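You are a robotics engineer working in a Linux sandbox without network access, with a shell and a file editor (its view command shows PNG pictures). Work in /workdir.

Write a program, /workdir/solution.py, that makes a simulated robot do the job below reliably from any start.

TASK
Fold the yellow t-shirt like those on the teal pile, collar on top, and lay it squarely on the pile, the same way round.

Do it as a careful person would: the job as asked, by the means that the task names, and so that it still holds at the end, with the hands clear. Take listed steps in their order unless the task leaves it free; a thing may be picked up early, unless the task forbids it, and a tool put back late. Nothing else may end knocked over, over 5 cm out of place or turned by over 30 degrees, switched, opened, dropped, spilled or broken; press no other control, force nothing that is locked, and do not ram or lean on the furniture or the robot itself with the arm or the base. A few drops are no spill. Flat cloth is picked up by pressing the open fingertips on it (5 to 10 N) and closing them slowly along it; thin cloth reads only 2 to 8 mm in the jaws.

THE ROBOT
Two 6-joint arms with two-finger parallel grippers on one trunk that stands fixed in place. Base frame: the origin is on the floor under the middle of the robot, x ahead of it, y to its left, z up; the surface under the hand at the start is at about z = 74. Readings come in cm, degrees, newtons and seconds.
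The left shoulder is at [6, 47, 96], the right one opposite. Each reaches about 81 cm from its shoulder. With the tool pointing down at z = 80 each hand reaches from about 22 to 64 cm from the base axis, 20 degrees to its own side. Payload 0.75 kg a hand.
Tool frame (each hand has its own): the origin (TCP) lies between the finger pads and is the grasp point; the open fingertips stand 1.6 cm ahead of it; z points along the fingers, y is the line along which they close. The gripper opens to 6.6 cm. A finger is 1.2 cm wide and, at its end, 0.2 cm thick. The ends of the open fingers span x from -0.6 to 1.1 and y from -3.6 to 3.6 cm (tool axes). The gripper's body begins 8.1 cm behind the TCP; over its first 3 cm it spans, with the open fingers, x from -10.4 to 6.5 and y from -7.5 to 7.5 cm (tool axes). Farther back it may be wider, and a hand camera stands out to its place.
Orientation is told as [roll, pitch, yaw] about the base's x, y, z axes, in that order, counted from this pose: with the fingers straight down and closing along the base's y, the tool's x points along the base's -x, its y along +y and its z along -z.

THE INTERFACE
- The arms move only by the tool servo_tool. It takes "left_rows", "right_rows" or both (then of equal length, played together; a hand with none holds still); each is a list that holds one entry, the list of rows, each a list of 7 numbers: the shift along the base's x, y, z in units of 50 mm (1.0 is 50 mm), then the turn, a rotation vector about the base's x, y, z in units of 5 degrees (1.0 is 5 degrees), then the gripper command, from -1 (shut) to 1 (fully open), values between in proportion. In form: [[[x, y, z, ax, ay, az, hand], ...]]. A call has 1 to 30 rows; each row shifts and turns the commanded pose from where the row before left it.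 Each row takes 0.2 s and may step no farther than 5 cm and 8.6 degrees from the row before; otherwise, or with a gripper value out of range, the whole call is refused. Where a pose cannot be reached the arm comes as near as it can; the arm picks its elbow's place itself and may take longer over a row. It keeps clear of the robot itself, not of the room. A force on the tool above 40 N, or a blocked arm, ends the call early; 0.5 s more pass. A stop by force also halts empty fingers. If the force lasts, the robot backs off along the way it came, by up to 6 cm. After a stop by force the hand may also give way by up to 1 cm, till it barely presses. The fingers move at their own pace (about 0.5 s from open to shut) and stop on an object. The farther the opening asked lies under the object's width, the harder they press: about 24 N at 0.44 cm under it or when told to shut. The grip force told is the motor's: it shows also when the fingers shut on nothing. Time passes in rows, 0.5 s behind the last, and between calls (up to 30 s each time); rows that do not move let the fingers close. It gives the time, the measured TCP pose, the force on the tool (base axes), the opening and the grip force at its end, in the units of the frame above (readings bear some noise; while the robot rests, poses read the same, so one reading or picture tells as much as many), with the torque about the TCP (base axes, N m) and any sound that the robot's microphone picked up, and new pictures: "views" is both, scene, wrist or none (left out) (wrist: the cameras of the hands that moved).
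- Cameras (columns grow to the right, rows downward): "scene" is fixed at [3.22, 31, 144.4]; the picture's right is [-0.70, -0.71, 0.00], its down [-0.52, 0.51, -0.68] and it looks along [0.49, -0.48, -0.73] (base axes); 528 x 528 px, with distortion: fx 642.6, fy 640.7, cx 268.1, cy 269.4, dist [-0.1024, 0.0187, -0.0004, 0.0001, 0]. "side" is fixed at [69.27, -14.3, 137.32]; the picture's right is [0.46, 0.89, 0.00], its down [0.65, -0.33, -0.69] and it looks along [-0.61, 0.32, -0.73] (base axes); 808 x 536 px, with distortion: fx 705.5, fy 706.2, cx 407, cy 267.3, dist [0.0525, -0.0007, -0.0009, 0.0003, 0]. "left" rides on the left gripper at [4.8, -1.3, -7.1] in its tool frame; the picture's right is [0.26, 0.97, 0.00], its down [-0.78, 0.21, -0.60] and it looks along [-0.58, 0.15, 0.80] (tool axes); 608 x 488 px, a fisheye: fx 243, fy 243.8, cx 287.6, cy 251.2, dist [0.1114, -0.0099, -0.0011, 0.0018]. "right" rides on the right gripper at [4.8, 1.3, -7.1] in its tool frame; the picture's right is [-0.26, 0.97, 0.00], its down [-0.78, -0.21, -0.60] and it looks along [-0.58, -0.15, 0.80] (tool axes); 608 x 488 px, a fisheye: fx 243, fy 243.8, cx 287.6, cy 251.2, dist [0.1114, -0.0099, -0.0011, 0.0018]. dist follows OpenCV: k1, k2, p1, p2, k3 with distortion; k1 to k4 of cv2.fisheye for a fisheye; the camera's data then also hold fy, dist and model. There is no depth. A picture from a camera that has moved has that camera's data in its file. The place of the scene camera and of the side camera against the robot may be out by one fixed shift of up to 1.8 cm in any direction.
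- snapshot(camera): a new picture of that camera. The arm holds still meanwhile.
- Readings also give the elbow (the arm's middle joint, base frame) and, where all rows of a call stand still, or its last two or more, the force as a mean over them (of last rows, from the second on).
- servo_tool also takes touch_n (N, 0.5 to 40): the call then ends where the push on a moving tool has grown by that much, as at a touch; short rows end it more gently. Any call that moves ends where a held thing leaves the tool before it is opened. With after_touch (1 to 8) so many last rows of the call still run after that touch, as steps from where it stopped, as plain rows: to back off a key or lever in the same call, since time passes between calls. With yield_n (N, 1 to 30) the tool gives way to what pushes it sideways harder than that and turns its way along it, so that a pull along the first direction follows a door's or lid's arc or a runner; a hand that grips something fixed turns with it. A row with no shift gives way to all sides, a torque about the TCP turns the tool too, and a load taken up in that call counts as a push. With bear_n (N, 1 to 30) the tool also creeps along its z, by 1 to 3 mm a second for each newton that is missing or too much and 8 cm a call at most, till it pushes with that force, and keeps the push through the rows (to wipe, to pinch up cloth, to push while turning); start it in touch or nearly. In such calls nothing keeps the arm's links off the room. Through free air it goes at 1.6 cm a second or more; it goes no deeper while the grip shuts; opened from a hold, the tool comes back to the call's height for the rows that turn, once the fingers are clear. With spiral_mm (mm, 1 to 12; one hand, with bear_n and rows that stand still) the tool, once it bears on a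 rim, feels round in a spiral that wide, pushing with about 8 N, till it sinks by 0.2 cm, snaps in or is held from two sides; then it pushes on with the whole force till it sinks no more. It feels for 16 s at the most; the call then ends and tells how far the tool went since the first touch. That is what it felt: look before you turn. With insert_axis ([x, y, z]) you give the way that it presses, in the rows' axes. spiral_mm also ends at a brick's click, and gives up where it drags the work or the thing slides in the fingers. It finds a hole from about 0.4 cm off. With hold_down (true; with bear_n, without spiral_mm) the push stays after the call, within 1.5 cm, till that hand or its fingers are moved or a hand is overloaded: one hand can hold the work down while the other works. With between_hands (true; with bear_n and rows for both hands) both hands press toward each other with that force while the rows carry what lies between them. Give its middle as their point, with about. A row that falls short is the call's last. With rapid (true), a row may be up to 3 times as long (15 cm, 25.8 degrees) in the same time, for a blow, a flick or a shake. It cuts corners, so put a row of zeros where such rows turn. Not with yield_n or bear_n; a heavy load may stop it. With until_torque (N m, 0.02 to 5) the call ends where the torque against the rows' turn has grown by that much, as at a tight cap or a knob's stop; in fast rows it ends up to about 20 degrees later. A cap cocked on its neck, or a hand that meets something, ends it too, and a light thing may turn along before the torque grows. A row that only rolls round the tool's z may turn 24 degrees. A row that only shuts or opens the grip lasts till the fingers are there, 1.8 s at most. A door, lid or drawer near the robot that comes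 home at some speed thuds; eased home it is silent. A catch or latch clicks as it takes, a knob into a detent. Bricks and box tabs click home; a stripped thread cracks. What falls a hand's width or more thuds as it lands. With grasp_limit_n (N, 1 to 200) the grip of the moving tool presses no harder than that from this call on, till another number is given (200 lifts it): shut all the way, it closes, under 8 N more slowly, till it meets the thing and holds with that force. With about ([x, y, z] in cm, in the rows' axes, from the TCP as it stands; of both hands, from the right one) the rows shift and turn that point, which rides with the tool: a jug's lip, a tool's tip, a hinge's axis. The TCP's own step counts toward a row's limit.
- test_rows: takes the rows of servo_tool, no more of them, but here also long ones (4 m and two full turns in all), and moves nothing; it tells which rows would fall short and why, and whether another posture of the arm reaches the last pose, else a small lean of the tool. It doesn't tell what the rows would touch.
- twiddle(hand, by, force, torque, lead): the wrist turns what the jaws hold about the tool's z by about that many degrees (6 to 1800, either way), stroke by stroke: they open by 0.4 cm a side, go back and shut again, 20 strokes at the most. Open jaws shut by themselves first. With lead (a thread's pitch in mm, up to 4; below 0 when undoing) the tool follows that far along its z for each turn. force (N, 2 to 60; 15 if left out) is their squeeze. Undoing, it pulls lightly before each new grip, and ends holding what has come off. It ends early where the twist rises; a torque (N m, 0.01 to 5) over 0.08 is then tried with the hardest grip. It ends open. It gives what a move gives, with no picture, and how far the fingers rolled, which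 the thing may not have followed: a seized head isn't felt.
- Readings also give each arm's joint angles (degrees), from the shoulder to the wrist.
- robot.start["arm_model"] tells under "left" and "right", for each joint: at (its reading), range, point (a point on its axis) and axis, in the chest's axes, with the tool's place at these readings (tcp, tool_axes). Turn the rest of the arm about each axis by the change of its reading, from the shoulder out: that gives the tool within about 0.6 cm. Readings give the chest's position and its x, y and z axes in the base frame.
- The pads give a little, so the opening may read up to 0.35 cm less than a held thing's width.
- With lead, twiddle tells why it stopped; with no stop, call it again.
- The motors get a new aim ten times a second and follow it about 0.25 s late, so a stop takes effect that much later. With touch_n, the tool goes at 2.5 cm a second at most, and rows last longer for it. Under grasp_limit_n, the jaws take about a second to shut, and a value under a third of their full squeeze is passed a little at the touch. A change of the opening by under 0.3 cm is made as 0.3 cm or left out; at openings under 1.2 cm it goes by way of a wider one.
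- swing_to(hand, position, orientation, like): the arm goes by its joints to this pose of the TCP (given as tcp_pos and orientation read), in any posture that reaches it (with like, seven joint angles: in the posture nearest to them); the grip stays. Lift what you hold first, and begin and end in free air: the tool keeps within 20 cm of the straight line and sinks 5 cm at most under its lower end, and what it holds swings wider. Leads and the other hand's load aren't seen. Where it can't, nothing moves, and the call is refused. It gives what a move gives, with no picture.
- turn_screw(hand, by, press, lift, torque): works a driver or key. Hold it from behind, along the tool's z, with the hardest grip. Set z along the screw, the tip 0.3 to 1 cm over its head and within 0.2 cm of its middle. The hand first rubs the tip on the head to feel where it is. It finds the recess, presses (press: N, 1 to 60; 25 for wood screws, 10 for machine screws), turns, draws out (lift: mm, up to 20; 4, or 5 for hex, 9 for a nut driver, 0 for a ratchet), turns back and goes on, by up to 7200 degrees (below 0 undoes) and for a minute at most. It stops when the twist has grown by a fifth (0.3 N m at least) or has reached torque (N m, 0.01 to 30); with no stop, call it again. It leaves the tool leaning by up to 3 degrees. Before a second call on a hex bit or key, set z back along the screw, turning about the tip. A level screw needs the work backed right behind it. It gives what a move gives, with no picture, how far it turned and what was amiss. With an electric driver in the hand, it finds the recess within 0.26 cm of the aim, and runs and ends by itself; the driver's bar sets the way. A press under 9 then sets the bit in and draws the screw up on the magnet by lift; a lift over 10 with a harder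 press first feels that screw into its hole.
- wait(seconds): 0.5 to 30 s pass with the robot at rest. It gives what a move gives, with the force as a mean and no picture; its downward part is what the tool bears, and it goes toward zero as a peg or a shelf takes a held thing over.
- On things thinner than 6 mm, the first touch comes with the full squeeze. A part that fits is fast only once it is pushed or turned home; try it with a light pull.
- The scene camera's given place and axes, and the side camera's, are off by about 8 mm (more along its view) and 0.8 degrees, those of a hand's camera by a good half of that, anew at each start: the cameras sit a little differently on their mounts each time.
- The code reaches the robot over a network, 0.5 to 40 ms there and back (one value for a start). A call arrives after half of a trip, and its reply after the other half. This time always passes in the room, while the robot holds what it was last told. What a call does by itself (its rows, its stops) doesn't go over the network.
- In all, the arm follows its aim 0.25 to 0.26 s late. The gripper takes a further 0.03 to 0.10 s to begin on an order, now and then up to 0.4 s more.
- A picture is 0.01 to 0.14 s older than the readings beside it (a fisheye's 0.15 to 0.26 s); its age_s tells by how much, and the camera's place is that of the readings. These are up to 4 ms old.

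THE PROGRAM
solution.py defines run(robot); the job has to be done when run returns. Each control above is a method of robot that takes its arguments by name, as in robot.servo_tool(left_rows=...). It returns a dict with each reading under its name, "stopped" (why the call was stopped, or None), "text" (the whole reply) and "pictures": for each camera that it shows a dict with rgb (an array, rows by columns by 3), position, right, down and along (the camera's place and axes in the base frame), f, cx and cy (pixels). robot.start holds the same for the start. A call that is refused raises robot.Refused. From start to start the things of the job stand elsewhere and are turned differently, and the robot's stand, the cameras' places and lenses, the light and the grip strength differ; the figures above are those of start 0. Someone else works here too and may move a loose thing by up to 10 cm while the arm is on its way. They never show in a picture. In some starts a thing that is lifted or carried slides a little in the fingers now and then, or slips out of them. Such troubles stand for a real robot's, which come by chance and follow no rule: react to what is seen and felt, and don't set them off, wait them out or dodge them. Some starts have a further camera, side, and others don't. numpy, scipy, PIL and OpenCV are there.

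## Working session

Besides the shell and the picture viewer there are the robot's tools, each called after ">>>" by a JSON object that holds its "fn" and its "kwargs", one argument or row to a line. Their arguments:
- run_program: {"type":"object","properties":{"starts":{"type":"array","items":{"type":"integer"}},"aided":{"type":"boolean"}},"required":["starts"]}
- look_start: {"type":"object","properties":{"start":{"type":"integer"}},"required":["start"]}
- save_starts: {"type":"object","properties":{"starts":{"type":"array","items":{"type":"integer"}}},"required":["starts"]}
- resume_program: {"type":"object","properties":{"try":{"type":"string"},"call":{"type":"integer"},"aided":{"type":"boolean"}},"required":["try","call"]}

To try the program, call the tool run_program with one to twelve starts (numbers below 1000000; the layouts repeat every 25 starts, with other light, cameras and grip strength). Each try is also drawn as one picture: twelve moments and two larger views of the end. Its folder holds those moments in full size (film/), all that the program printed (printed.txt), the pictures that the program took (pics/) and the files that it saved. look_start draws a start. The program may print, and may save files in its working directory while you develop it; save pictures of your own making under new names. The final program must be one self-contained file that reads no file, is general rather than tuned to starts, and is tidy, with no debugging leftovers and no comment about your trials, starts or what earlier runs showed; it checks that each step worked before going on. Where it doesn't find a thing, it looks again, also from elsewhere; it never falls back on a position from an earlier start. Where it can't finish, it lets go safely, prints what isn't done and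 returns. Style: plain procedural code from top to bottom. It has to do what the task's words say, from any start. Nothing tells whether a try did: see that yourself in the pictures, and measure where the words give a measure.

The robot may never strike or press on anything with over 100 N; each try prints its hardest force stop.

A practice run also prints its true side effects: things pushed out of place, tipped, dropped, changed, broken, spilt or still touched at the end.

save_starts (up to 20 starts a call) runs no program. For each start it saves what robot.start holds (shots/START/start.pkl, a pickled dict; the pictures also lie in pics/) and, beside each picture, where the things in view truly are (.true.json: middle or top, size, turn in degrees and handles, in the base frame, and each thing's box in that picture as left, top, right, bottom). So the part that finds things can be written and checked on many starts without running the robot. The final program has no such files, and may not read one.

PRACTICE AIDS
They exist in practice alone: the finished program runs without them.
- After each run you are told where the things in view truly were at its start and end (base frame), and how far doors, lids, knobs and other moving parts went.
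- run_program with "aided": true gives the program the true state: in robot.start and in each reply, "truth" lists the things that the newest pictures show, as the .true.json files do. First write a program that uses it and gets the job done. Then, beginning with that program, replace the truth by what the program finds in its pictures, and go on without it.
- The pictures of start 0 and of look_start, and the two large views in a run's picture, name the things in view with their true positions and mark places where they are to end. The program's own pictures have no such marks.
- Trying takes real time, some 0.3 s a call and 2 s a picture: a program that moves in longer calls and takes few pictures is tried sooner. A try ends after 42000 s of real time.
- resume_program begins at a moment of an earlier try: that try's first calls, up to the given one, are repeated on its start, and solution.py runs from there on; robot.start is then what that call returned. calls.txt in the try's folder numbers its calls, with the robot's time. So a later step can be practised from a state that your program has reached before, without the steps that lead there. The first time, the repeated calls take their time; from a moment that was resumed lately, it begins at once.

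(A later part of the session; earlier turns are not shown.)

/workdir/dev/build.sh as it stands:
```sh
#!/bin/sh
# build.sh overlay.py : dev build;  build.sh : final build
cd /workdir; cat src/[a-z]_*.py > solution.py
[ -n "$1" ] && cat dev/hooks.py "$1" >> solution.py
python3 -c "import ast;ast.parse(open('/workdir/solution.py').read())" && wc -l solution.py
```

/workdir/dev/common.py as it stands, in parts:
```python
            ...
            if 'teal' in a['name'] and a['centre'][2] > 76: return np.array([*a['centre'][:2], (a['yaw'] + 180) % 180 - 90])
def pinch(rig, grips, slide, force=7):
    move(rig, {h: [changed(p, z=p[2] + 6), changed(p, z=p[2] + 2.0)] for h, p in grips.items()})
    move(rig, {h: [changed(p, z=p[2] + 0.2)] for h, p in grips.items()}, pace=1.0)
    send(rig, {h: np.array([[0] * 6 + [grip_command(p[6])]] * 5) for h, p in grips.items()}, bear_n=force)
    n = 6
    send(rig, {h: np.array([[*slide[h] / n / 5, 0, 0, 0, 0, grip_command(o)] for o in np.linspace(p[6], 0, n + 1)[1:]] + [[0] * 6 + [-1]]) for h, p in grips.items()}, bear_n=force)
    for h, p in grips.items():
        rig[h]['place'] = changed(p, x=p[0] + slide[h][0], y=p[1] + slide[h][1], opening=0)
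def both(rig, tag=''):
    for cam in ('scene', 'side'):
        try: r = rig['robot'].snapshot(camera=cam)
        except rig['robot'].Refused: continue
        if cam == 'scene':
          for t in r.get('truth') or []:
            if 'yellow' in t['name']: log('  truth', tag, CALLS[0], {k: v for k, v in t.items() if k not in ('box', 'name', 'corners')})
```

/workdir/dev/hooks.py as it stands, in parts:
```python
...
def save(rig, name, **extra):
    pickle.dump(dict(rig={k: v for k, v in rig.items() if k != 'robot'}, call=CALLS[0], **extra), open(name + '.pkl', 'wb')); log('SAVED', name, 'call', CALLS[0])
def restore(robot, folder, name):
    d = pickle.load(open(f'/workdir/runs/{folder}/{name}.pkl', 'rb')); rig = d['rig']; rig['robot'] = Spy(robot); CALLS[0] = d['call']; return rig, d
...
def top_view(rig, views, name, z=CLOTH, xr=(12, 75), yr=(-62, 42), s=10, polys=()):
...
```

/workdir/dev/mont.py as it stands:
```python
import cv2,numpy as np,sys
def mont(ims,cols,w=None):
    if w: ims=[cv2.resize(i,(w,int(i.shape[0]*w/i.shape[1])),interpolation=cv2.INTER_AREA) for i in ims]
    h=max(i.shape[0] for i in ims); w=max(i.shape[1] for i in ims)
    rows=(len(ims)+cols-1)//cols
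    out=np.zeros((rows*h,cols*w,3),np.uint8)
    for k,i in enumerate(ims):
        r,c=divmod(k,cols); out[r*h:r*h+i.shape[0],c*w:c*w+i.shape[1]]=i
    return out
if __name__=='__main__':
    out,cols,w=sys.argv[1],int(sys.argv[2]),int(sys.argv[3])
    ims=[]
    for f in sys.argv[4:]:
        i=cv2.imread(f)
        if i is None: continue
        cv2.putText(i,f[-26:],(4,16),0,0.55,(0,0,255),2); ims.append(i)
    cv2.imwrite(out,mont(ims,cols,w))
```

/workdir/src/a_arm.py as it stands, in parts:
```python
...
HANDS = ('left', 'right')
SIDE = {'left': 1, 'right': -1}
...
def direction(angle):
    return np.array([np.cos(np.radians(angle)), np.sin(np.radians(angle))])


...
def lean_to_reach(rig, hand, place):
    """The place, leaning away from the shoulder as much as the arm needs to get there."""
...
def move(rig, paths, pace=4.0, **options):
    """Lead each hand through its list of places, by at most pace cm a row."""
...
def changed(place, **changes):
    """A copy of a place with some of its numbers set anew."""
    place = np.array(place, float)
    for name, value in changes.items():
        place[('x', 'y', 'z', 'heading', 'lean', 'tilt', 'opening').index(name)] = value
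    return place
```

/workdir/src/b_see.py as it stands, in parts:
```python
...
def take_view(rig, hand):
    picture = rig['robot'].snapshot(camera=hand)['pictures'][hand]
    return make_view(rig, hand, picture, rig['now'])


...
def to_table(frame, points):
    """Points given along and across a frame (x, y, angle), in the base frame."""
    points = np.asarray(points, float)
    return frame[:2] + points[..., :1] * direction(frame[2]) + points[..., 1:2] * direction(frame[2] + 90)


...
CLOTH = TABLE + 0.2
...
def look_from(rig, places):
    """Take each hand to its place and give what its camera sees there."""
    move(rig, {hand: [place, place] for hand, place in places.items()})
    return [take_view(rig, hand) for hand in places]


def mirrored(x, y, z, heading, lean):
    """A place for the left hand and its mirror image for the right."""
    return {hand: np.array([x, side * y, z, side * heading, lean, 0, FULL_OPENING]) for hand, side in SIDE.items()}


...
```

>>> {"fn": "resume_program", "kwargs": {
  "try": "010_start20",
  "call": 60,
  "aided": true
}}

```text
start 20: the program ran to its end; ended at 80 s after 24 calls; force stops 0; side effects: none; picture: runs/011_start20/film.png
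truly, at the start (base frame, cm): yellow t-shirt middle [43.5, 4.5, 74.2], its own corners (two of the hem, then the upper outer ends) [[20.2, -11.9, 74.2], [20.5, 21.4, 74.2], [55.3, 29.6, 74.3], [54.7, -20.9, 74.3]], the middle of its top edge [63.8, 4.3, 74.2], 100% lying open
truly, at the end (base frame, cm): yellow t-shirt middle [37.6, 0.5, 75.6], its own corners (two of the hem, then the upper outer ends) [[21.9, -0.5, 75.5], [26.6, 13.0, 76.0], [37.6, -3.0, 75.4], [38.8, 3.8, 75.6]], the middle of its top edge [31.0, -1.4, 77.2], 32% lying open; folded teal t-shirt middle [50.8, -39.5, 77.1], turned -69.0 degrees; folded teal t-shirt middle [52.1, -39.7, 75.0], turned -71.0 degrees
```

```bash
cd /workdir && cut -c1-240 runs/011_start20/log.txt; ls runs/011_start20/pics | grep png; python3 dev/mont.py /tmp/m.png 3 600 $(ls runs/011_start20/pics/*side.png | tail -5) runs/011_start20/top3.png
```

```text
#61 t=61.3 real=365 l n=9 [ 62.3  10.2  90.  -65.   36.5   0.    3.9] d=[ 0.04 -0.04 -0.15] dR=[-0.6  0.5  0.1] F=[-9.8, 4.0, -0.1] o=3.89 g=0.1  
#61 t=61.3 real=365 r n=9 [62.3 -4.2 90.  65.  47.   0.   3.9] d=[ 0.01 -0.25 -0.44] dR=[0.5 0.4 0. ] F=[-9.7, -4.8, -0.1] o=3.89 g=0.0  
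#62 t=62.7 real=369 l n=4 [ 62.3  10.2  76.2 -65.   35.    0.    3.9] d=[-0.49  0.51 -0.79] dR=[ 0.2  1.2 -0.2] F=[-4.3, 2.6, 2.4] o=3.89 g=0.0  
#62 t=62.7 real=369 r n=4 [62.3 -4.2 76.2 65.  45.5  0.   3.9] d=[-0.33  0.1  -0.07] dR=[-0.3  0.3  0.4] F=[-8.0, -4.1, 2.7] o=3.89 g=0.1  
#63 t=63.7 real=377 l n=2 [ 62.3  10.2  74.4 -65.   35.    0.    3.9] d=[ 0.44 -0.35  0.72] dR=[-0.  -1.  -0.2] F=[-3.0, 2.3, 1.9] o=3.89 g=0.1  
#63 t=63.7 real=377 r n=2 [62.3 -4.2 74.4 65.  45.5  0.   3.9] d=[0.28 0.4  1.79] dR=[ 1.  -1.   0.1] F=[-8.6, -4.7, 3.5] o=3.89 g=0.1  
#64 t=65.0 real=391 l n=5 [ 62.3  10.2  74.4 -65.   35.    0.    3.9] d=[ 1.09 -1.13  0.34] dR=[-0.7 -1.6  0.4] F=[-9.5, 5.1, 5.8] o=3.92 g=0.1 {'bear_n': 7} 
#64 t=65.0 real=391 r n=5 [62.3 -4.2 74.4 65.  45.5  0.   3.9] d=[0.94 1.   1.17] dR=[ 1.2 -1.5 -0.3] F=[-9.6, -5.4, 4.1] o=3.89 g=0.2 {'bear_n': 7} 
   TEXT right hand out of reach, approached as far as the arm can: row 4 (row 4: joint 2 at its end (1 is at the shoulder); short by 0.0 cm and 0.0 degrees)
#65 t=66.9 real=422 l n=7 [ 62.3  10.2  74.4 -65.   35.    0.    3.9] d=[ 0.16 -1.77  0.24] dR=[-1.2 -2.3  1.1] F=[9.0, -2.0, 9.1] o=0.04 g=0.9 {'bear_n': 7} 
#65 t=66.9 real=422 r n=7 [62.3 -4.2 74.4 65.  45.5  0.   3.9] d=[-0.21  2.54  0.8 ] dR=[ 1.4 -1.9 -0.3] F=[-8.3, -5.7, 5.3] o=0.15 g=33.5 {'bear_n': 7} 
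  truth closed 66 {'centre': [43.9, 2.9, 74.7], 'top_z': 77.4, 'own_corners': [[21.3, -1.3, 75.4], [24.8, 12.8, 76.9], [54.7, -3.2, 75.6], [55.0, 6.8, 74.9]], 'lies_open': 0.53, 'neck': [63.4, 1.8, 74.2]}
#68 t=69.3 real=460 l n=9 [ 57.    9.4  93.  -68.   35.    0.    0. ] d=[-1.11 -0.2  -1.92] dR=[ 1.8  2.2 -1.6] F=[1.0, -0.5, -1.9] o=0.0 g=0.0  
#68 t=69.3 real=460 r n=9 [57.  -3.4 93.  68.  36.5  0.   0. ] d=[-0.13  0.23 -1.54] dR=[-1.1  1.3  0.3] F=[10.1, 7.5, -1.0] o=0.11 g=33.4  
  truth up 69 {'centre': [44.0, 0.8, 77.7], 'top_z': 91.0, 'own_corners': [[21.9, -0.4, 75.4], [27.7, 13.0, 76.9], [50.5, -4.0, 84.8], [54.7, 3.9, 80.4]], 'lies_open': 0.45, 'neck': [58.8, -1.2, 87.9]}
#73 t=71.9 real=502 l n=9 [  38.     9.4   86.  -108.    35.     0.     0. ] d=[-0.06  0.07  1.06] dR=[-0.9  0.5  0.5] F=[4.3, -2.0, -0.1] o=0.0 g=0.0  
#73 t=71.9 real=502 r n=9 [ 38.   -3.4  86.  108.   35.    0.    0. ] d=[ 0.06 -0.06  0.92] dR=[ 0.8  0.7 -0.1] F=[4.6, 4.7, -1.9] o=0.11 g=32.7  
  truth over 74 {'centre': [40.2, 0.3, 76.3], 'top_z': 86.5, 'own_corners': [[21.9, -0.4, 75.5], [27.7, 13.0, 77.0], [40.0, -3.0, 76.9], [44.3, 2.5, 78.7]], 'lies_open': 0.35, 'neck': [40.4, -3.4, 84.7]}
#76 t=74.3 real=543 l n=9 [  29.     9.4   77.  -115.    35.     0.     0. ] d=[ 0.06 -0.07  0.31] dR=[-0.5 -0.3  0. ] F=[0.5, -0.2, 2.0] o=0.0 g=0.0  
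#76 t=74.3 real=543 r n=9 [ 29.   -3.4  77.  115.   35.    0.    0. ] d=[-0.05 -0.07  0.77] dR=[ 0.5 -0.3  0.1] F=[0.9, 0.7, 2.1] o=0.11 g=33.3  
  truth down 77 {'centre': [37.5, 0.5, 75.6], 'top_z': 81.0, 'own_corners': [[21.8, -0.7, 75.6], [27.2, 12.4, 76.4], [37.6, -2.9, 75.3], [38.6, 3.9, 75.7]], 'lies_open': 0.32, 'neck': [30.5, -2.2, 77.7]}
#79 t=76.1 real=573 l n=6 [  27.     9.4   86.  -115.    35.     0.     2.6] d=[ 0.12 -0.08  0.05] dR=[ 0.  -0.3 -0.5] F=[-1.0, 0.0, -3.1] o=2.59 g=0.1  
#79 t=76.1 real=573 r n=6 [ 27.   -3.4  86.  115.   35.    0.    2.6] d=[-0.24  0.11 -0.41] dR=[-0.2 -0.   0.5] F=[-0.4, -0.6, -3.7] o=2.63 g=0.1  
#80 t=79.9 real=575 l n=16 [ 36.   13.   97.  -10.    0.    0.    6.6] d=[-0.02 -0.08 -0.03] dR=[ 1.   0.1 -0.1] F=[-3.6, 4.4, -2.5] o=6.59 g=0.1  
#80 t=79.9 real=575 r n=16 [ 36.  -13.   97.   10.    0.    0.    6.6] d=[0.11 0.01 0.35] dR=[-1.4  0.1  0.1] F=[-5.5, -5.4, -2.6] o=6.59 g=0.0  
  truth end 83 {'centre': [37.6, 0.5, 75.6], 'top_z': 80.8, 'own_corners': [[21.9, -0.5, 75.5], [26.6, 13.0, 76.0], [37.6, -3.0, 75.4], [38.8, 3.8, 75.6]], 'lies_open': 0.32, 'neck': [31.0, -1.4, 77.2]}
SAVED half call 84
071_side.png
078_scene.png
079_side.png
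081_scene.png
082_side.png
083_left.png
084_right.png
086_scene.png
087_side.png
089_scene.png
090_side.png
094_left.png
095_right.png
096_scene.png
097_side.png
```

View /tmp/m.png

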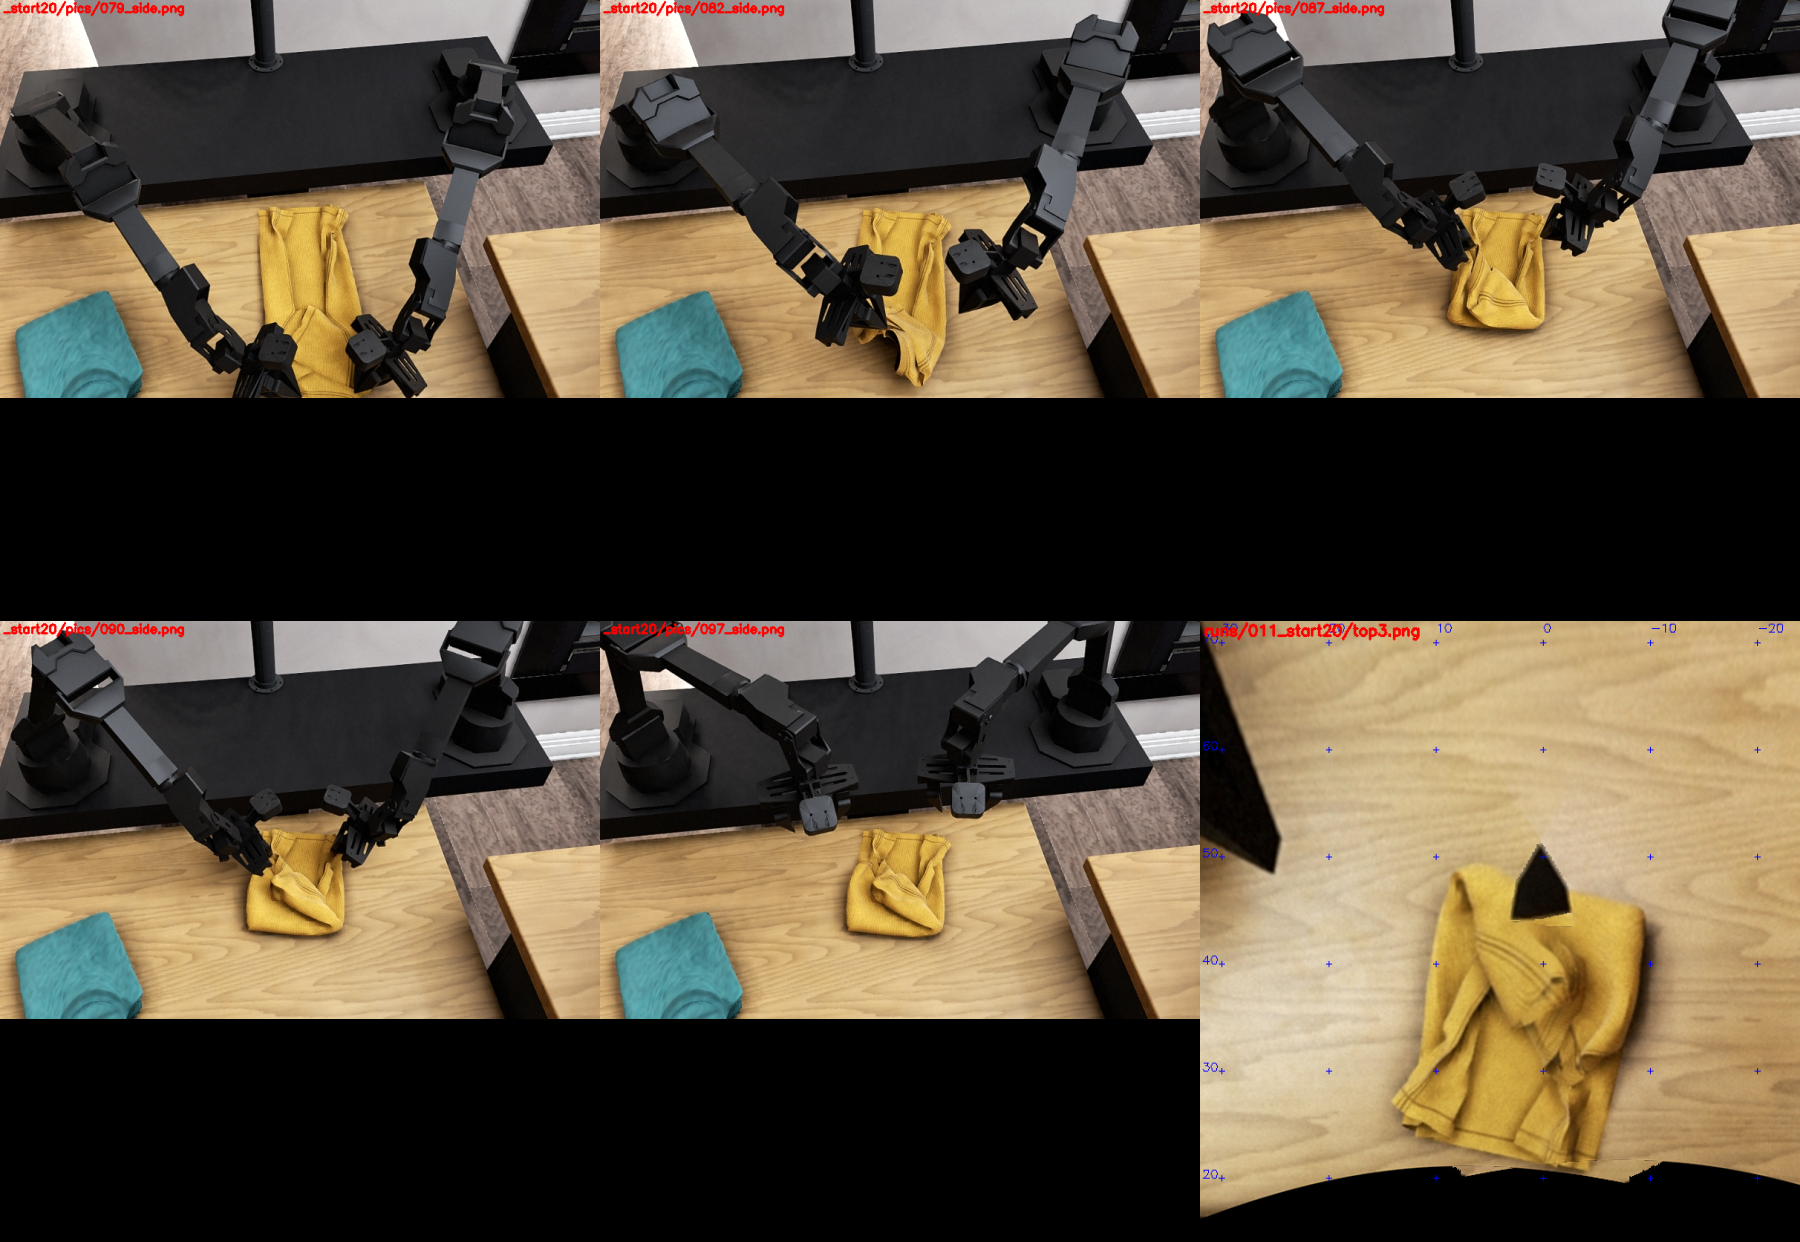

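```bash
cd /workdir && python3 - <<'E'
s=open('dev/common.py').read()
s=s.replace("""* 5) for h, p in grips.items()}, bear_n=force)
""","""* 5) for h, p in grips.items()}, bear_n=force, insert_axis=[0, 0, -1])
    if peek:
        for h in grips: rig['robot'].snapshot(camera=h)
""").replace("""[[0] * 6 + [-1]]) for h, p in grips.items()}, bear_n=force)
""","""[[0] * 6 + [-1]]) for h, p in grips.items()}, bear_n=force, insert_axis=[0, 0, -1])
    if peek:
        for h in grips: rig['robot'].snapshot(camera=h)
""").replace("force=7):","force=7, peek=True):")
open('dev/common.py','w').write(s)
E
cat dev/common.py > dev/e5.py; cat >> dev/e5.py <<'E'

def run(robot):
    rig, d = restore(robot, '010_start20', 'fold2')
    both(rig, 'start')
    op = 3.0
    grips, slide = {}, {}
    for h, s in SIDE.items():
        n = direction(s * 38)
        edge = np.array([62.9, 3 + s * 8.2])
        grips[h] = lean_to_reach(rig, h, np.array([*(edge - n * (3.6 - op / 2) - 0.5 * direction(-s * 52)), CLOTH, -s * 52, 35, 0, op]))
        slide[h] = -n * op / 2
    move(rig, {h: [changed(p, z=90)] for h, p in grips.items()})
    pinch(rig, grips, slide); both(rig, 'closed')
    if min(rig['now'][h + '_opening'] for h in HANDS) < 0.1: return
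    P = {h: rig[h]['place'].copy() for h in HANDS}
    at = lambda x, z, head: {h: changed(P[h], x=x, z=z, heading=-SIDE[h] * head, lean=35) for h in HANDS}
    def go(*pts, pace=2.5): move(rig, {h: [at(*p)[h] for p in pts] for h in HANDS}, pace=pace)
    go((60, 80, 55), (59, 87, 60), (57, 93, 68)); both(rig, 'up'); take_view(rig, 'left'); take_view(rig, 'right')
    go((47, 93, 90), (38, 86, 108))
    go((32, 80, 115), (28.5, 77, 115), pace=1.5); both(rig, 'down')
    fw = np.r_[-2.0, np.zeros(6)]
    move(rig, {h: [changed(rig[h]['place'] + fw * k, opening=o) for k, o in ((0.3, 1.3), (0.7, 2.6), (1, 2.6))] + [changed(rig[h]['place'] + fw, opening=2.6, z=86)] for h in HANDS}, pace=3)
    views = look_from(rig, mirrored(34, 13, 97, -10, -3)); both(rig, 'end')
    top_view(rig, views, 'top3', xr=(14, 72), yr=(-24, 32), s=12, z=75)
    save(rig, 'half', views=views)
E
dev/build.sh dev/e5.py
```

```text
504 solution.py
```

>>> {"fn": "resume_program", "kwargs": {
  "try": "010_start20",
  "call": 60,
  "aided": true
}}

```text
start 20: the program ran to its end; ended at 80 s after 28 calls; force stops 0; side effects: none; picture: runs/012_start20/film.png
truly, at the start (base frame, cm): yellow t-shirt middle [43.5, 4.5, 74.2], its own corners (two of the hem, then the upper outer ends) [[20.2, -11.9, 74.2], [20.5, 21.4, 74.2], [55.3, 29.6, 74.3], [54.7, -20.9, 74.3]], the middle of its top edge [63.8, 4.3, 74.2], 100% lying open
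truly, at the end (base frame, cm): yellow t-shirt middle [35.8, 3.0, 75.6], its own corners (two of the hem, then the upper outer ends) [[23.0, -1.9, 75.4], [25.9, 12.5, 76.5], [34.2, 4.4, 74.6], [42.0, 2.1, 75.9]], the middle of its top edge [26.6, 2.5, 74.6], 29% lying open; folded teal t-shirt middle [50.8, -39.5, 77.1], turned -69.0 degrees; folded teal t-shirt middle [52.1, -39.7, 75.0], turned -71.0 degrees
```

```bash
cd /workdir; cut -c1-240 runs/012_start20/log.txt; ls runs/012_start20/pics | grep png | tr '\n' ' '
```

```text
  truth start 61 {'centre': [42.5, 2.8, 74.7], 'top_z': 77.4, 'own_corners': [[20.1, -2.5, 75.6], [23.1, 12.0, 76.9], [53.2, -2.9, 75.8], [53.4, 7.0, 74.9]], 'lies_open': 0.54, 'neck': [62.3, 2.3, 74.2]}
#63 t=60.7 real=3 l n=7 [ 60.9  10.3  90.  -52.   35.    0.    3. ] d=[ 0.02 -0.03 -0.22] dR=[-0.5  0.6 -0.1] F=[-7.8, 3.7, 0.6] o=3.03 g=0.1  
#63 t=60.7 real=3 r n=7 [60.9 -4.3 90.  52.  38.   0.   3. ] d=[-0.1  -0.11 -0.21] dR=[0.4 0.3 0.2] F=[-2.2, -1.5, 0.9] o=2.96 g=0.0  
#64 t=62.1 real=5 l n=4 [ 60.9  10.3  76.2 -52.   35.    0.    3. ] d=[-0.26  0.21 -0.04] dR=[ 0.2  0.2 -0. ] F=[1.2, -0.4, 1.8] o=3.03 g=0.0  
#64 t=62.1 real=5 r n=4 [60.9 -4.3 76.2 52.  35.   0.   3. ] d=[-0.16  0.01 -0.21] dR=[0.  0.3 0.1] F=[-7.9, -5.1, 1.7] o=2.96 g=0.1  
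#65 t=63.1 real=13 l n=2 [ 60.9  10.3  74.4 -52.   35.    0.    3. ] d=[ 0.3  -0.09  0.58] dR=[-0.5 -0.7  0.2] F=[-6.0, 3.9, 4.7] o=3.03 g=0.5  
#65 t=63.1 real=13 r n=2 [60.9 -4.3 74.4 52.  35.   0.   3. ] d=[-0.02  0.28  0.63] dR=[ 0.6 -0.3  0.2] F=[-8.1, -5.6, 6.1] o=2.96 g=0.1  
#66 t=64.7 real=24 l n=5 [ 60.9  10.3  74.4 -52.   35.    0.    3. ] d=[ 0.57 -0.25  0.54] dR=[-0.9 -1.3  0.2] F=[-5.8, 3.4, 7.7] o=3.03 g=0.1 {'bear_n': 7, 'insert_axis': [0, 0, -1]} 
#66 t=64.7 real=24 r n=5 [60.9 -4.3 74.4 52.  35.   0.   3. ] d=[0.32 0.43 0.62] dR=[ 1.1 -1.1 -0.2] F=[-2.4, -2.0, 7.4] o=2.96 g=0.9 {'bear_n': 7, 'insert_axis': [0, 0, -1]} 
#69 t=66.7 real=44 l n=7 [ 60.9  10.3  74.4 -52.   35.    0.    3. ] d=[ 0.23 -0.89  0.5 ] dR=[-1.5 -2.2  1. ] F=[8.1, -0.4, 9.3] o=0.48 g=5.8 {'bear_n': 7, 'insert_axis': [0, 0, -1]} 
#69 t=66.7 real=44 r n=7 [60.9 -4.3 74.4 52.  35.   0.   3. ] d=[0.1  0.87 0.56] dR=[ 1.6 -1.9 -0.6] F=[11.3, 4.9, 8.0] o=0.26 g=6.6 {'bear_n': 7, 'insert_axis': [0, 0, -1]} 
  truth closed 72 {'centre': [43.7, 2.9, 74.7], 'top_z': 77.4, 'own_corners': [[21.1, -1.6, 75.5], [24.5, 12.5, 76.9], [54.7, -3.0, 75.7], [54.8, 7.0, 74.9]], 'lies_open': 0.52, 'neck': [63.4, 2.4, 74.5]}
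#74 t=69.2 real=72 l n=9 [ 57.    9.4  93.  -68.   35.    0.    0. ] d=[-1.37 -0.29 -1.76] dR=[ 2.   2.1 -1. ] F=[0.2, -1.2, -2.8] o=0.26 g=32.6  
#74 t=69.2 real=72 r n=9 [57.  -3.4 93.  68.  36.5  0.   0. ] d=[-1.26  0.06 -2.38] dR=[-2.5  2.1  0.5] F=[6.8, 5.2, -0.3] o=0.22 g=6.2  
  truth up 75 {'centre': [44.1, 3.1, 79.5], 'top_z': 91.8, 'own_corners': [[23.6, -1.9, 75.5], [26.5, 12.4, 76.9], [50.4, -1.7, 84.4], [52.6, 6.9, 85.2]], 'lies_open': 0.43, 'neck': [58.0, 2.4, 89.2]}
#79 t=71.7 real=98 l n=9 [  38.     9.4   86.  -108.    35.     0.     0. ] d=[0.18 0.36 0.58] dR=[-0.6  0.5  0.2] F=[4.8, -1.4, -0.7] o=0.26 g=33.4  
#79 t=71.7 real=98 r n=9 [ 38.   -3.4  86.  108.   35.    0.    0. ] d=[ 0.04 -0.07  0.58] dR=[ 0.8  0.7 -0.1] F=[5.9, 4.5, -1.7] o=0.26 g=5.9  
#80 t=74.2 real=122 l n=10 [  28.5    9.4   77.  -115.    35.     0.     0. ] d=[-0.21 -0.02  0.41] dR=[-0.2 -0.2 -0.2] F=[0.6, -0.7, 1.8] o=0.26 g=32.8  
#80 t=74.2 real=122 r n=10 [ 28.5  -3.4  77.  115.   35.    0.    0. ] d=[ 0.05 -0.    0.96] dR=[ 0.7 -0.3  0.3] F=[2.0, 0.9, 1.6] o=0.26 g=5.3  
  truth down 81 {'centre': [35.6, 3.0, 75.6], 'top_z': 79.4, 'own_corners': [[22.9, -2.0, 75.5], [25.4, 12.0, 76.3], [34.2, 4.4, 74.6], [41.8, 2.0, 76.0]], 'lies_open': 0.28, 'neck': [28.9, 2.5, 78.4]}
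#83 t=76.1 real=138 l n=6 [  26.5    9.4   86.  -115.    35.     0.     2.6] d=[ 0.06 -0.22 -0.09] dR=[-0.  -0.3 -0.8] F=[-0.1, 0.3, -3.3] o=2.55 g=0.1  
#83 t=76.1 real=138 r n=6 [ 26.5  -3.4  86.  115.   35.    0.    2.6] d=[ 0.01  0.   -0.28] dR=[-0.4 -0.4  0.3] F=[-0.2, 0.5, -3.1] o=2.59 g=0.2  
#84 t=80.0 real=141 l n=16 [ 34.   13.   97.  -10.   -3.    0.    6.6] d=[ 0.14 -0.05  0.09] dR=[ 1.  -0.  -0.5] F=[-5.0, 4.3, -1.8] o=6.36 g=0.0  
#84 t=80.0 real=141 r n=16 [ 34.  -13.   97.   10.   -3.    0.    6.6] d=[-0.05  0.07  0.22] dR=[-0.9 -0.5  0.5] F=[-5.3, -4.6, -2.3] o=6.59 g=0.0  
  truth end 87 {'centre': [35.8, 3.0, 75.6], 'top_z': 79.1, 'own_corners': [[23.0, -1.9, 75.4], [25.9, 12.5, 76.5], [34.2, 4.4, 74.6], [42.0, 2.1, 75.9]], 'lies_open': 0.29, 'neck': [26.6, 2.5, 74.6]}
SAVED half call 88
072_side.png 073_scene.png 074_side.png 080_left.png 081_right.png 083_left.png 084_right.png 085_scene.png 086_side.png 088_scene.png 089_side.png 090_left.png 091_right.png 095_scene.png 096_side.png 100_left.png 101_right.png 102_scene.png 103_side.png 
```

```bash
cd /workdir/runs/012_start20 && python3 ../../dev/mont.py /tmp/m.png 3 600 pics/080_left.png pics/083_left.png pics/084_right.png pics/089_side.png pics/088_scene.png pics/096_side.png pics/103_side.png pics/102_scene.png top3.png
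```

```text
(no output)
```

View /tmp/m.png

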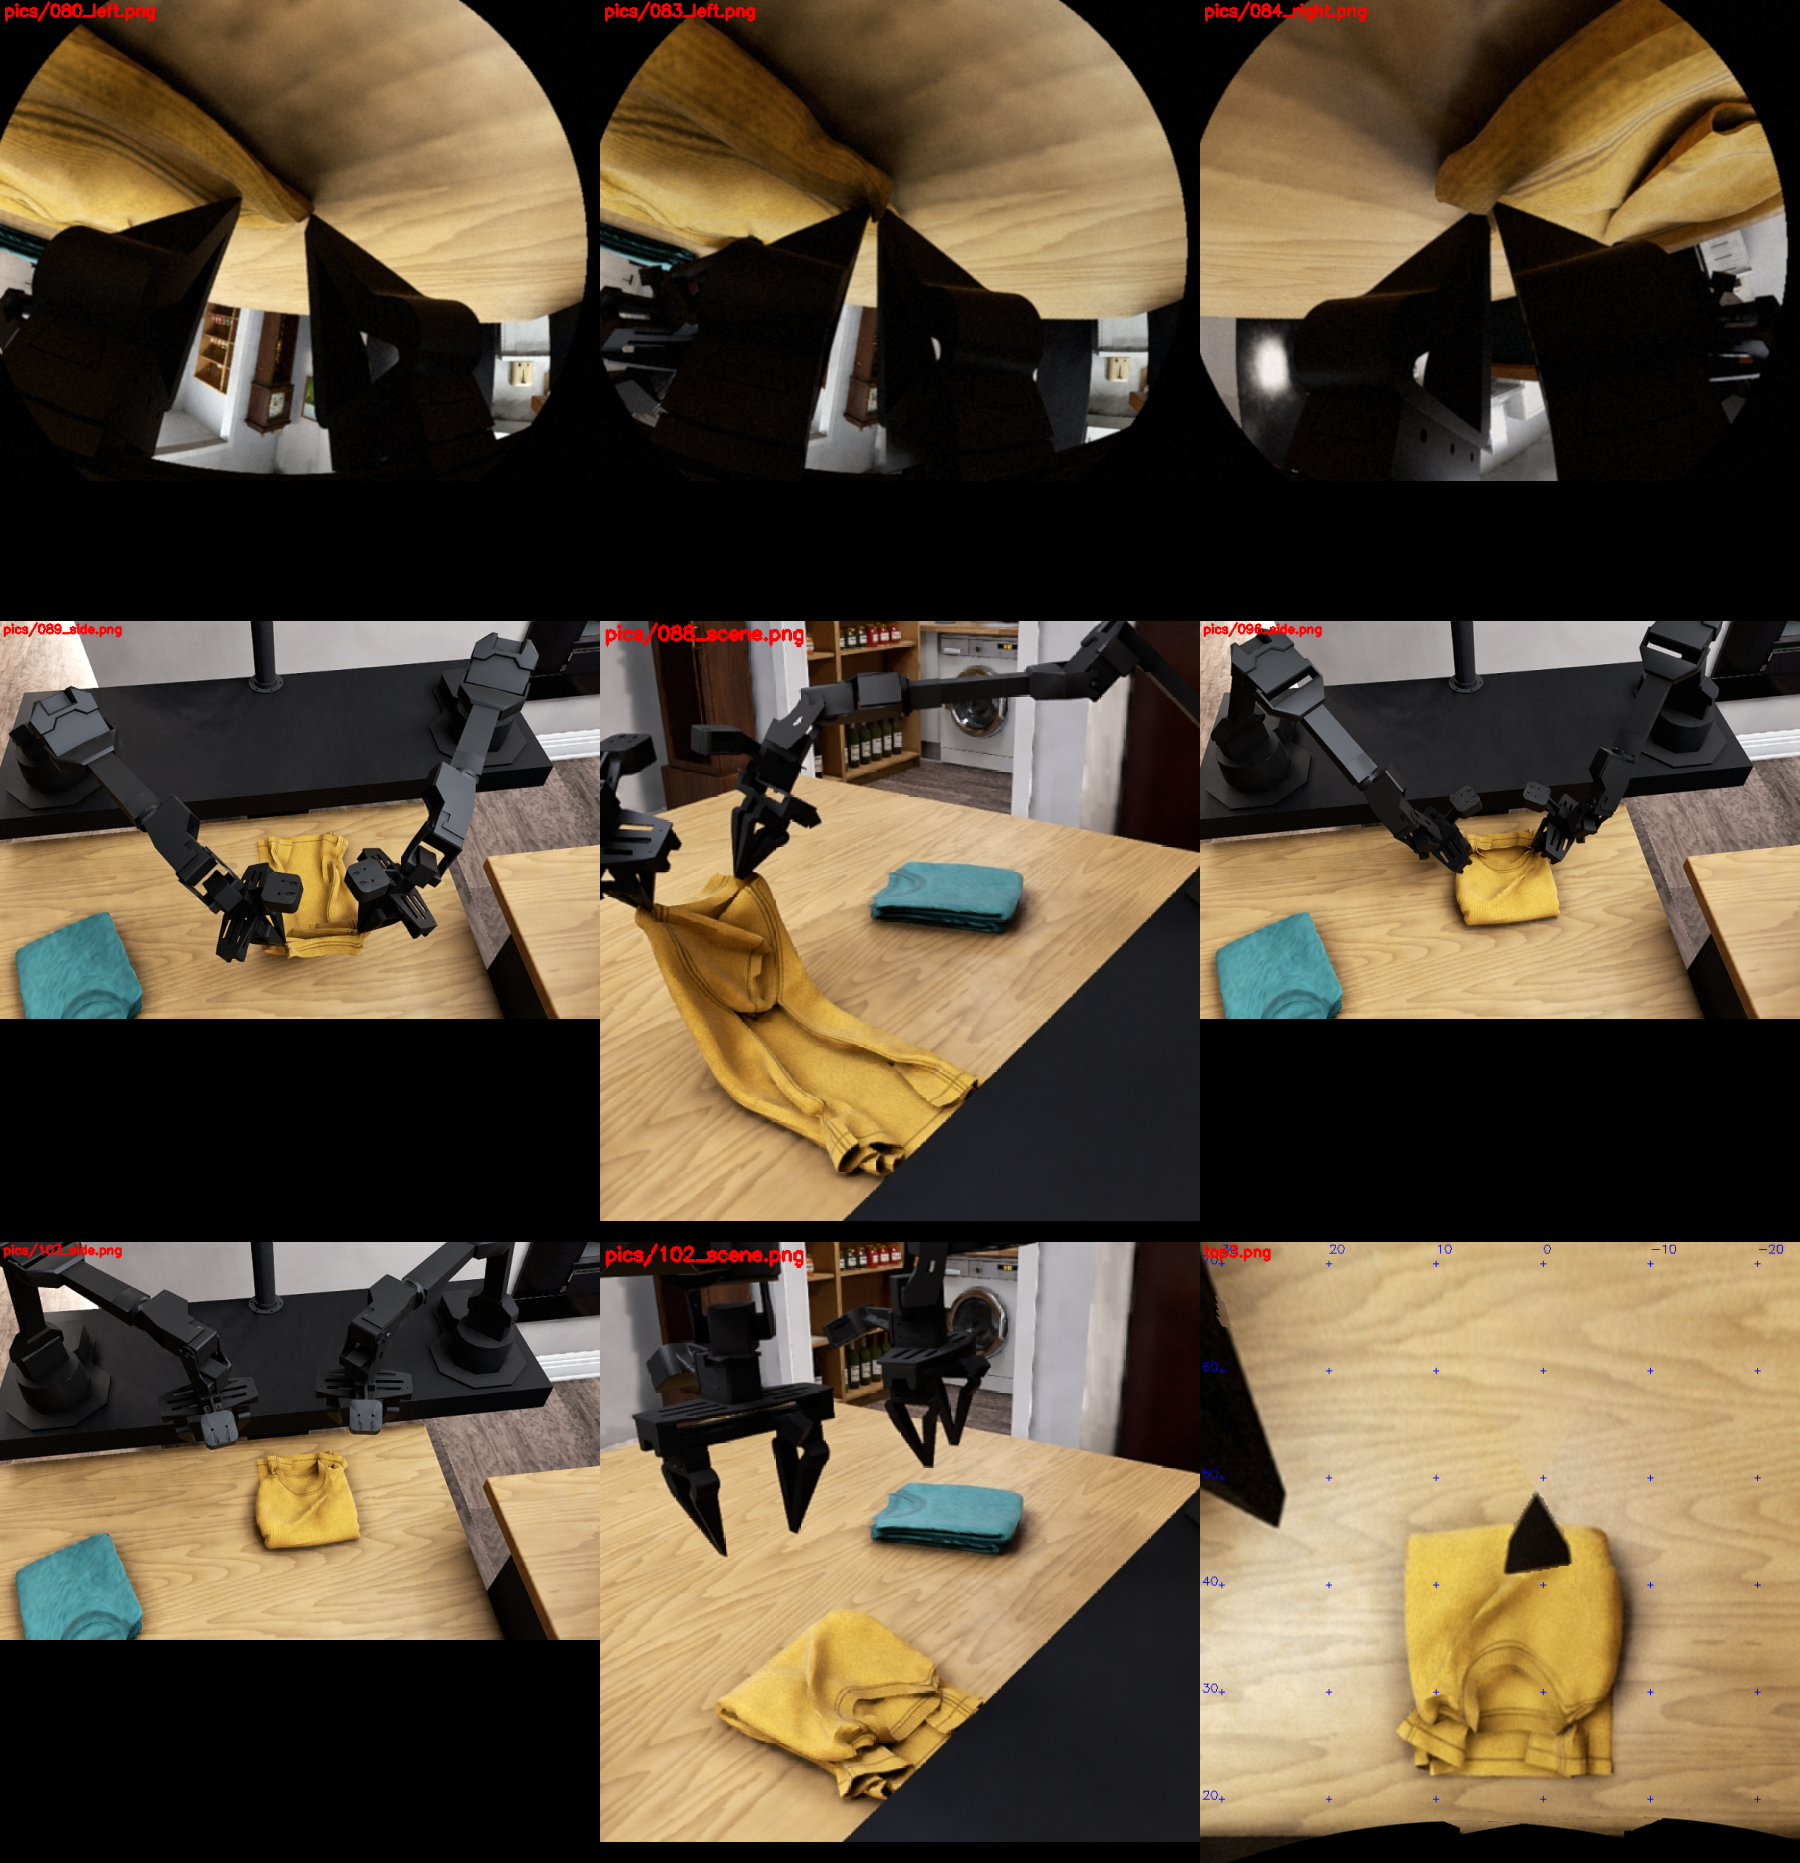

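```bash
cd /workdir
cat dev/common.py > dev/e6.py; cat >> dev/e6.py <<'E'

def run(robot):
    rig, d = restore(robot, '012_start20', 'half')
    pile = np.array([50.8, -39.5, 21]); h = 'right'
    op = 4.0
    g = lean_to_reach(rig, h, np.array([43.2, 2.7, CLOTH + 0.5, 90, 10, 0, op]))
    move(rig, {'left': [np.array([35, 30, 100, 0, 0, 0, 6.6])], h: [changed(g, z=90)]})
    pinch(rig, {h: g}, {h: np.zeros(2)}); both(rig, 'closed')
    p = rig[h]['place'].copy()
    move(rig, {h: [changed(p, z=84, x=41), changed(p, z=94, x=36), changed(p, z=104, x=36)]}, pace=3); both(rig, 'hang')
    far = to_table(pile, [11, 0]); end = to_table(pile, [-10, 0])
    move(rig, {h: [np.array([45, -20, 104, 0, 0, 0, 0]), np.array([*far, 104, pile[2] - 90, 0, 0, 0])]}, pace=3); both(rig, 'turned')
    mid = to_table(pile, [3, 0])
    move(rig, {h: [np.array([*far, 100, pile[2] - 90, 0, 0, 0]), np.array([*mid, 94, pile[2] - 90, 0, 0, 0])]}, pace=2); both(rig, 'half')
    move(rig, {h: [np.array([*to_table(pile, [-6, 0]), 85, pile[2] - 90, 0, 0, 0]), np.array([*end, 80, pile[2] - 90, 0, 0, 0])]}, pace=2); both(rig, 'down')
    p = rig[h]['place'].copy()
    move(rig, {h: [changed(p, opening=2), changed(p, opening=4), changed(p, opening=4, z=90)]})
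    views = look_from(rig, {h: np.array([*pile[:2], 100, pile[2], 0, 0, 6.6])}); both(rig, 'end')
    top_view(rig, views, 'top4', xr=(28, 76), yr=(-64, -14), s=12, z=79, polys=[to_table(pile, np.array([[1, 1], [1, -1], [-1, -1], [-1, 1]]) * [11.45, 9.45])])
    save(rig, 'laid', views=views)
E
dev/build.sh dev/e6.py
```

```text
499 solution.py
```

>>> {"fn": "resume_program", "kwargs": {
  "try": "012_start20",
  "call": 88,
  "aided": true
}}

```text
start 20: the program ran to its end; ended at 116 s after 26 calls; force stops 0; side effects: none; picture: runs/013_start20/film.png
truly, at the start (base frame, cm): yellow t-shirt middle [43.5, 4.5, 74.2], its own corners (two of the hem, then the upper outer ends) [[20.2, -11.9, 74.2], [20.5, 21.4, 74.2], [55.3, 29.6, 74.3], [54.7, -20.9, 74.3]], the middle of its top edge [63.8, 4.3, 74.2], 100% lying open
truly, at the end (base frame, cm): yellow t-shirt middle [50.9, -38.3, 79.8], its own corners (two of the hem, then the upper outer ends) [[56.8, -32.0, 78.4], [55.2, -34.1, 78.3], [60.4, -39.4, 79.2], [50.0, -26.5, 74.1]], the middle of its top edge [55.5, -36.7, 83.1], 25% lying open; folded teal t-shirt middle [50.8, -39.5, 77.1], turned -69.0 degrees; folded teal t-shirt middle [52.1, -39.7, 75.0], turned -71.0 degrees
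```

```bash
cd /workdir; cut -c1-240 runs/013_start20/log.txt; ls runs/013_start20/pics | grep png | tr '\n' ' '; head -3 runs/012_start20/calls.txt | cut -c1-150;  tail -2 runs/012_start20/calls.txt | cut -c1-150
```

```text
#89 t=83.7 real=134 l n=11 [ 35.   30.  100.    0.    0.    0.    6.6] d=[-0.   -0.03  0.21] dR=[-0.  -0.3  0.4] F=[3.4, -3.0, 1.4] o=6.36 g=0.1  
#89 t=83.7 real=134 r n=11 [43.2  2.7 90.  90.  21.   0.   4. ] d=[-0.01 -0.3  -0.58] dR=[-0.5  1.4 -0.6] F=[0.1, -0.1, 1.6] o=3.89 g=0.0  
#90 t=85.0 real=136 r n=4 [43.2  2.7 76.7 90.  14.5  0.   4. ] d=[-0.22 -0.07  0.3 ] dR=[ 0.1 -0.   0.5] F=[-0.1, 0.9, 1.7] o=3.89 g=0.1  
#91 t=86.0 real=145 r n=2 [43.2  2.7 74.9 90.  14.5  0.   4. ] d=[0.11 0.24 0.05] dR=[ 0.4 -0.4  0.3] F=[-7.1, -7.9, 3.6] o=3.89 g=0.1  
#92 t=87.5 real=163 r n=5 [43.2  2.7 74.9 90.  14.5  0.   4. ] d=[0.41 0.61 0.08] dR=[ 1.1 -1.   0. ] F=[-7.7, -10.5, 8.9] o=3.92 g=0.7 {'bear_n': 7, 'insert_axis': [0, 0, -1]} 
#94 t=94.7 real=242 r n=7 [43.2  2.7 74.9 90.  14.5  0.   4. ] d=[0.56 0.94 0.07] dR=[ 1.7 -1.5  0.3] F=[-2.1, -4.0, 7.9] o=0.67 g=10.8 {'bear_n': 7, 'insert_axis': [0, 0, -1]} 
  truth closed 96 {'centre': [37.1, 3.3, 75.4], 'top_z': 79.2, 'own_corners': [[24.1, -1.9, 75.4], [26.7, 12.3, 76.5], [35.5, 4.5, 74.6], [43.6, 2.0, 74.3]], 'lies_open': 0.28, 'neck': [28.4, 2.6, 74.6]}
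#98 t=97.7 real=279 r n=12 [ 36.    2.7 104.   90.   24.    0.    0. ] d=[-0.03 -0.45 -2.03] dR=[-2.2  1.7 -0. ] F=[7.2, 9.9, 2.5] o=0.63 g=9.6  
  truth hang 99 {'centre': [35.9, 2.0, 91.5], 'top_z': 103.3, 'own_corners': [[30.5, -1.2, 79.6], [41.2, 1.4, 74.4], [37.7, 12.1, 78.7], [36.0, 0.8, 101.1]], 'lies_open': 0.16, 'neck': [30.0, 1.7, 87.2]}
#101 t=104.1 real=343 r n=23 [ 61.1 -35.6 104.  -69.   48.    0.    0. ] d=[-0.43  0.32  0.43] dR=[-2.1  1.7  1. ] F=[-7.5, -4.4, -2.2] o=0.44 g=32.9  
   TEXT right hand out of reach, approached as far as the arm can: row 28 (row 28: the arm is stretched; short by 0.3 cm and 1.0 degrees)
  truth turned 102 {'centre': [60.9, -35.9, 91.8], 'top_z': 105.8, 'own_corners': [[57.2, -32.1, 78.3], [55.1, -34.1, 78.3], [61.4, -40.0, 81.0], [57.1, -30.5, 82.1]], 'lies_open': 0.13, 'neck': [66.7, -35.9, 89.5]}
#104 t=108.3 real=387 r n=13 [ 53.6 -38.4  94.  -69.    0.    0.    0. ] d=[-0.06 -0.06  0.14] dR=[ 0.1  0.6 -1.3] F=[8.5, 1.3, 0.6] o=0.44 g=33.1  
  truth half 105 {'centre': [57.3, -36.4, 83.8], 'top_z': 95.9, 'own_corners': [[57.4, -32.2, 78.6], [55.2, -34.1, 78.3], [61.5, -39.1, 78.2], [55.7, -30.1, 78.2]], 'lies_open': 0.15, 'neck': [61.7, -33.9, 81.7]}
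#107 t=111.1 real=420 r n=11 [ 41.5 -43.1  80.  -69.    0.    0.    0. ] d=[-0.25 -0.11  0.9 ] dR=[ 0.1 -0.8 -0.3] F=[2.5, -0.2, 1.3] o=0.44 g=32.8  
  truth down 108 {'centre': [50.7, -38.4, 80.0], 'top_z': 84.6, 'own_corners': [[56.9, -32.0, 78.3], [55.2, -34.1, 78.3], [60.2, -39.5, 79.5], [49.9, -26.5, 74.1]], 'lies_open': 0.24, 'neck': [55.2, -36.9, 83.2]}
#110 t=112.7 real=436 r n=5 [ 41.5 -43.1  90.  -69.    0.    0.    4. ] d=[ 0.05 -0.14 -0.19] dR=[-0.1  0.  -0.4] F=[-0.5, -0.2, -3.6] o=4.03 g=0.0  
#111 t=115.8 real=438 r n=13 [ 50.8 -39.5 100.   21.    0.    0.    6.6] d=[ 0.    0.18 -0.  ] dR=[0.4 0.9 0.5] F=[-7.6, -2.1, -2.9] o=6.59 g=0.0  
  truth end 113 {'centre': [50.9, -38.3, 79.8], 'top_z': 84.2, 'own_corners': [[56.8, -32.0, 78.4], [55.2, -34.1, 78.3], [60.4, -39.4, 79.2], [50.0, -26.5, 74.1]], 'lies_open': 0.25, 'neck': [55.5, -36.7, 83.1]}
SAVED laid call 114
104_side.png 110_right.png 113_right.png 114_scene.png 115_side.png 117_scene.png 118_side.png 121_scene.png 122_side.png 124_scene.png 125_side.png 127_scene.png 128_side.png 131_right.png 132_scene.png 133_side.png 1 1.4 s servo_tool
2 1.4 s snapshot
3 1.5 s snapshot
87 80.2 s snapshot
88 80.2 s snapshot
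```

```bash
cd /workdir/runs/013_start20 && python3 ../../dev/mont.py /tmp/m.png 4 480 pics/{114,117,121,124,127,132}_scene.png pics/122_side.png top4.png
```

```text
(no output)
```

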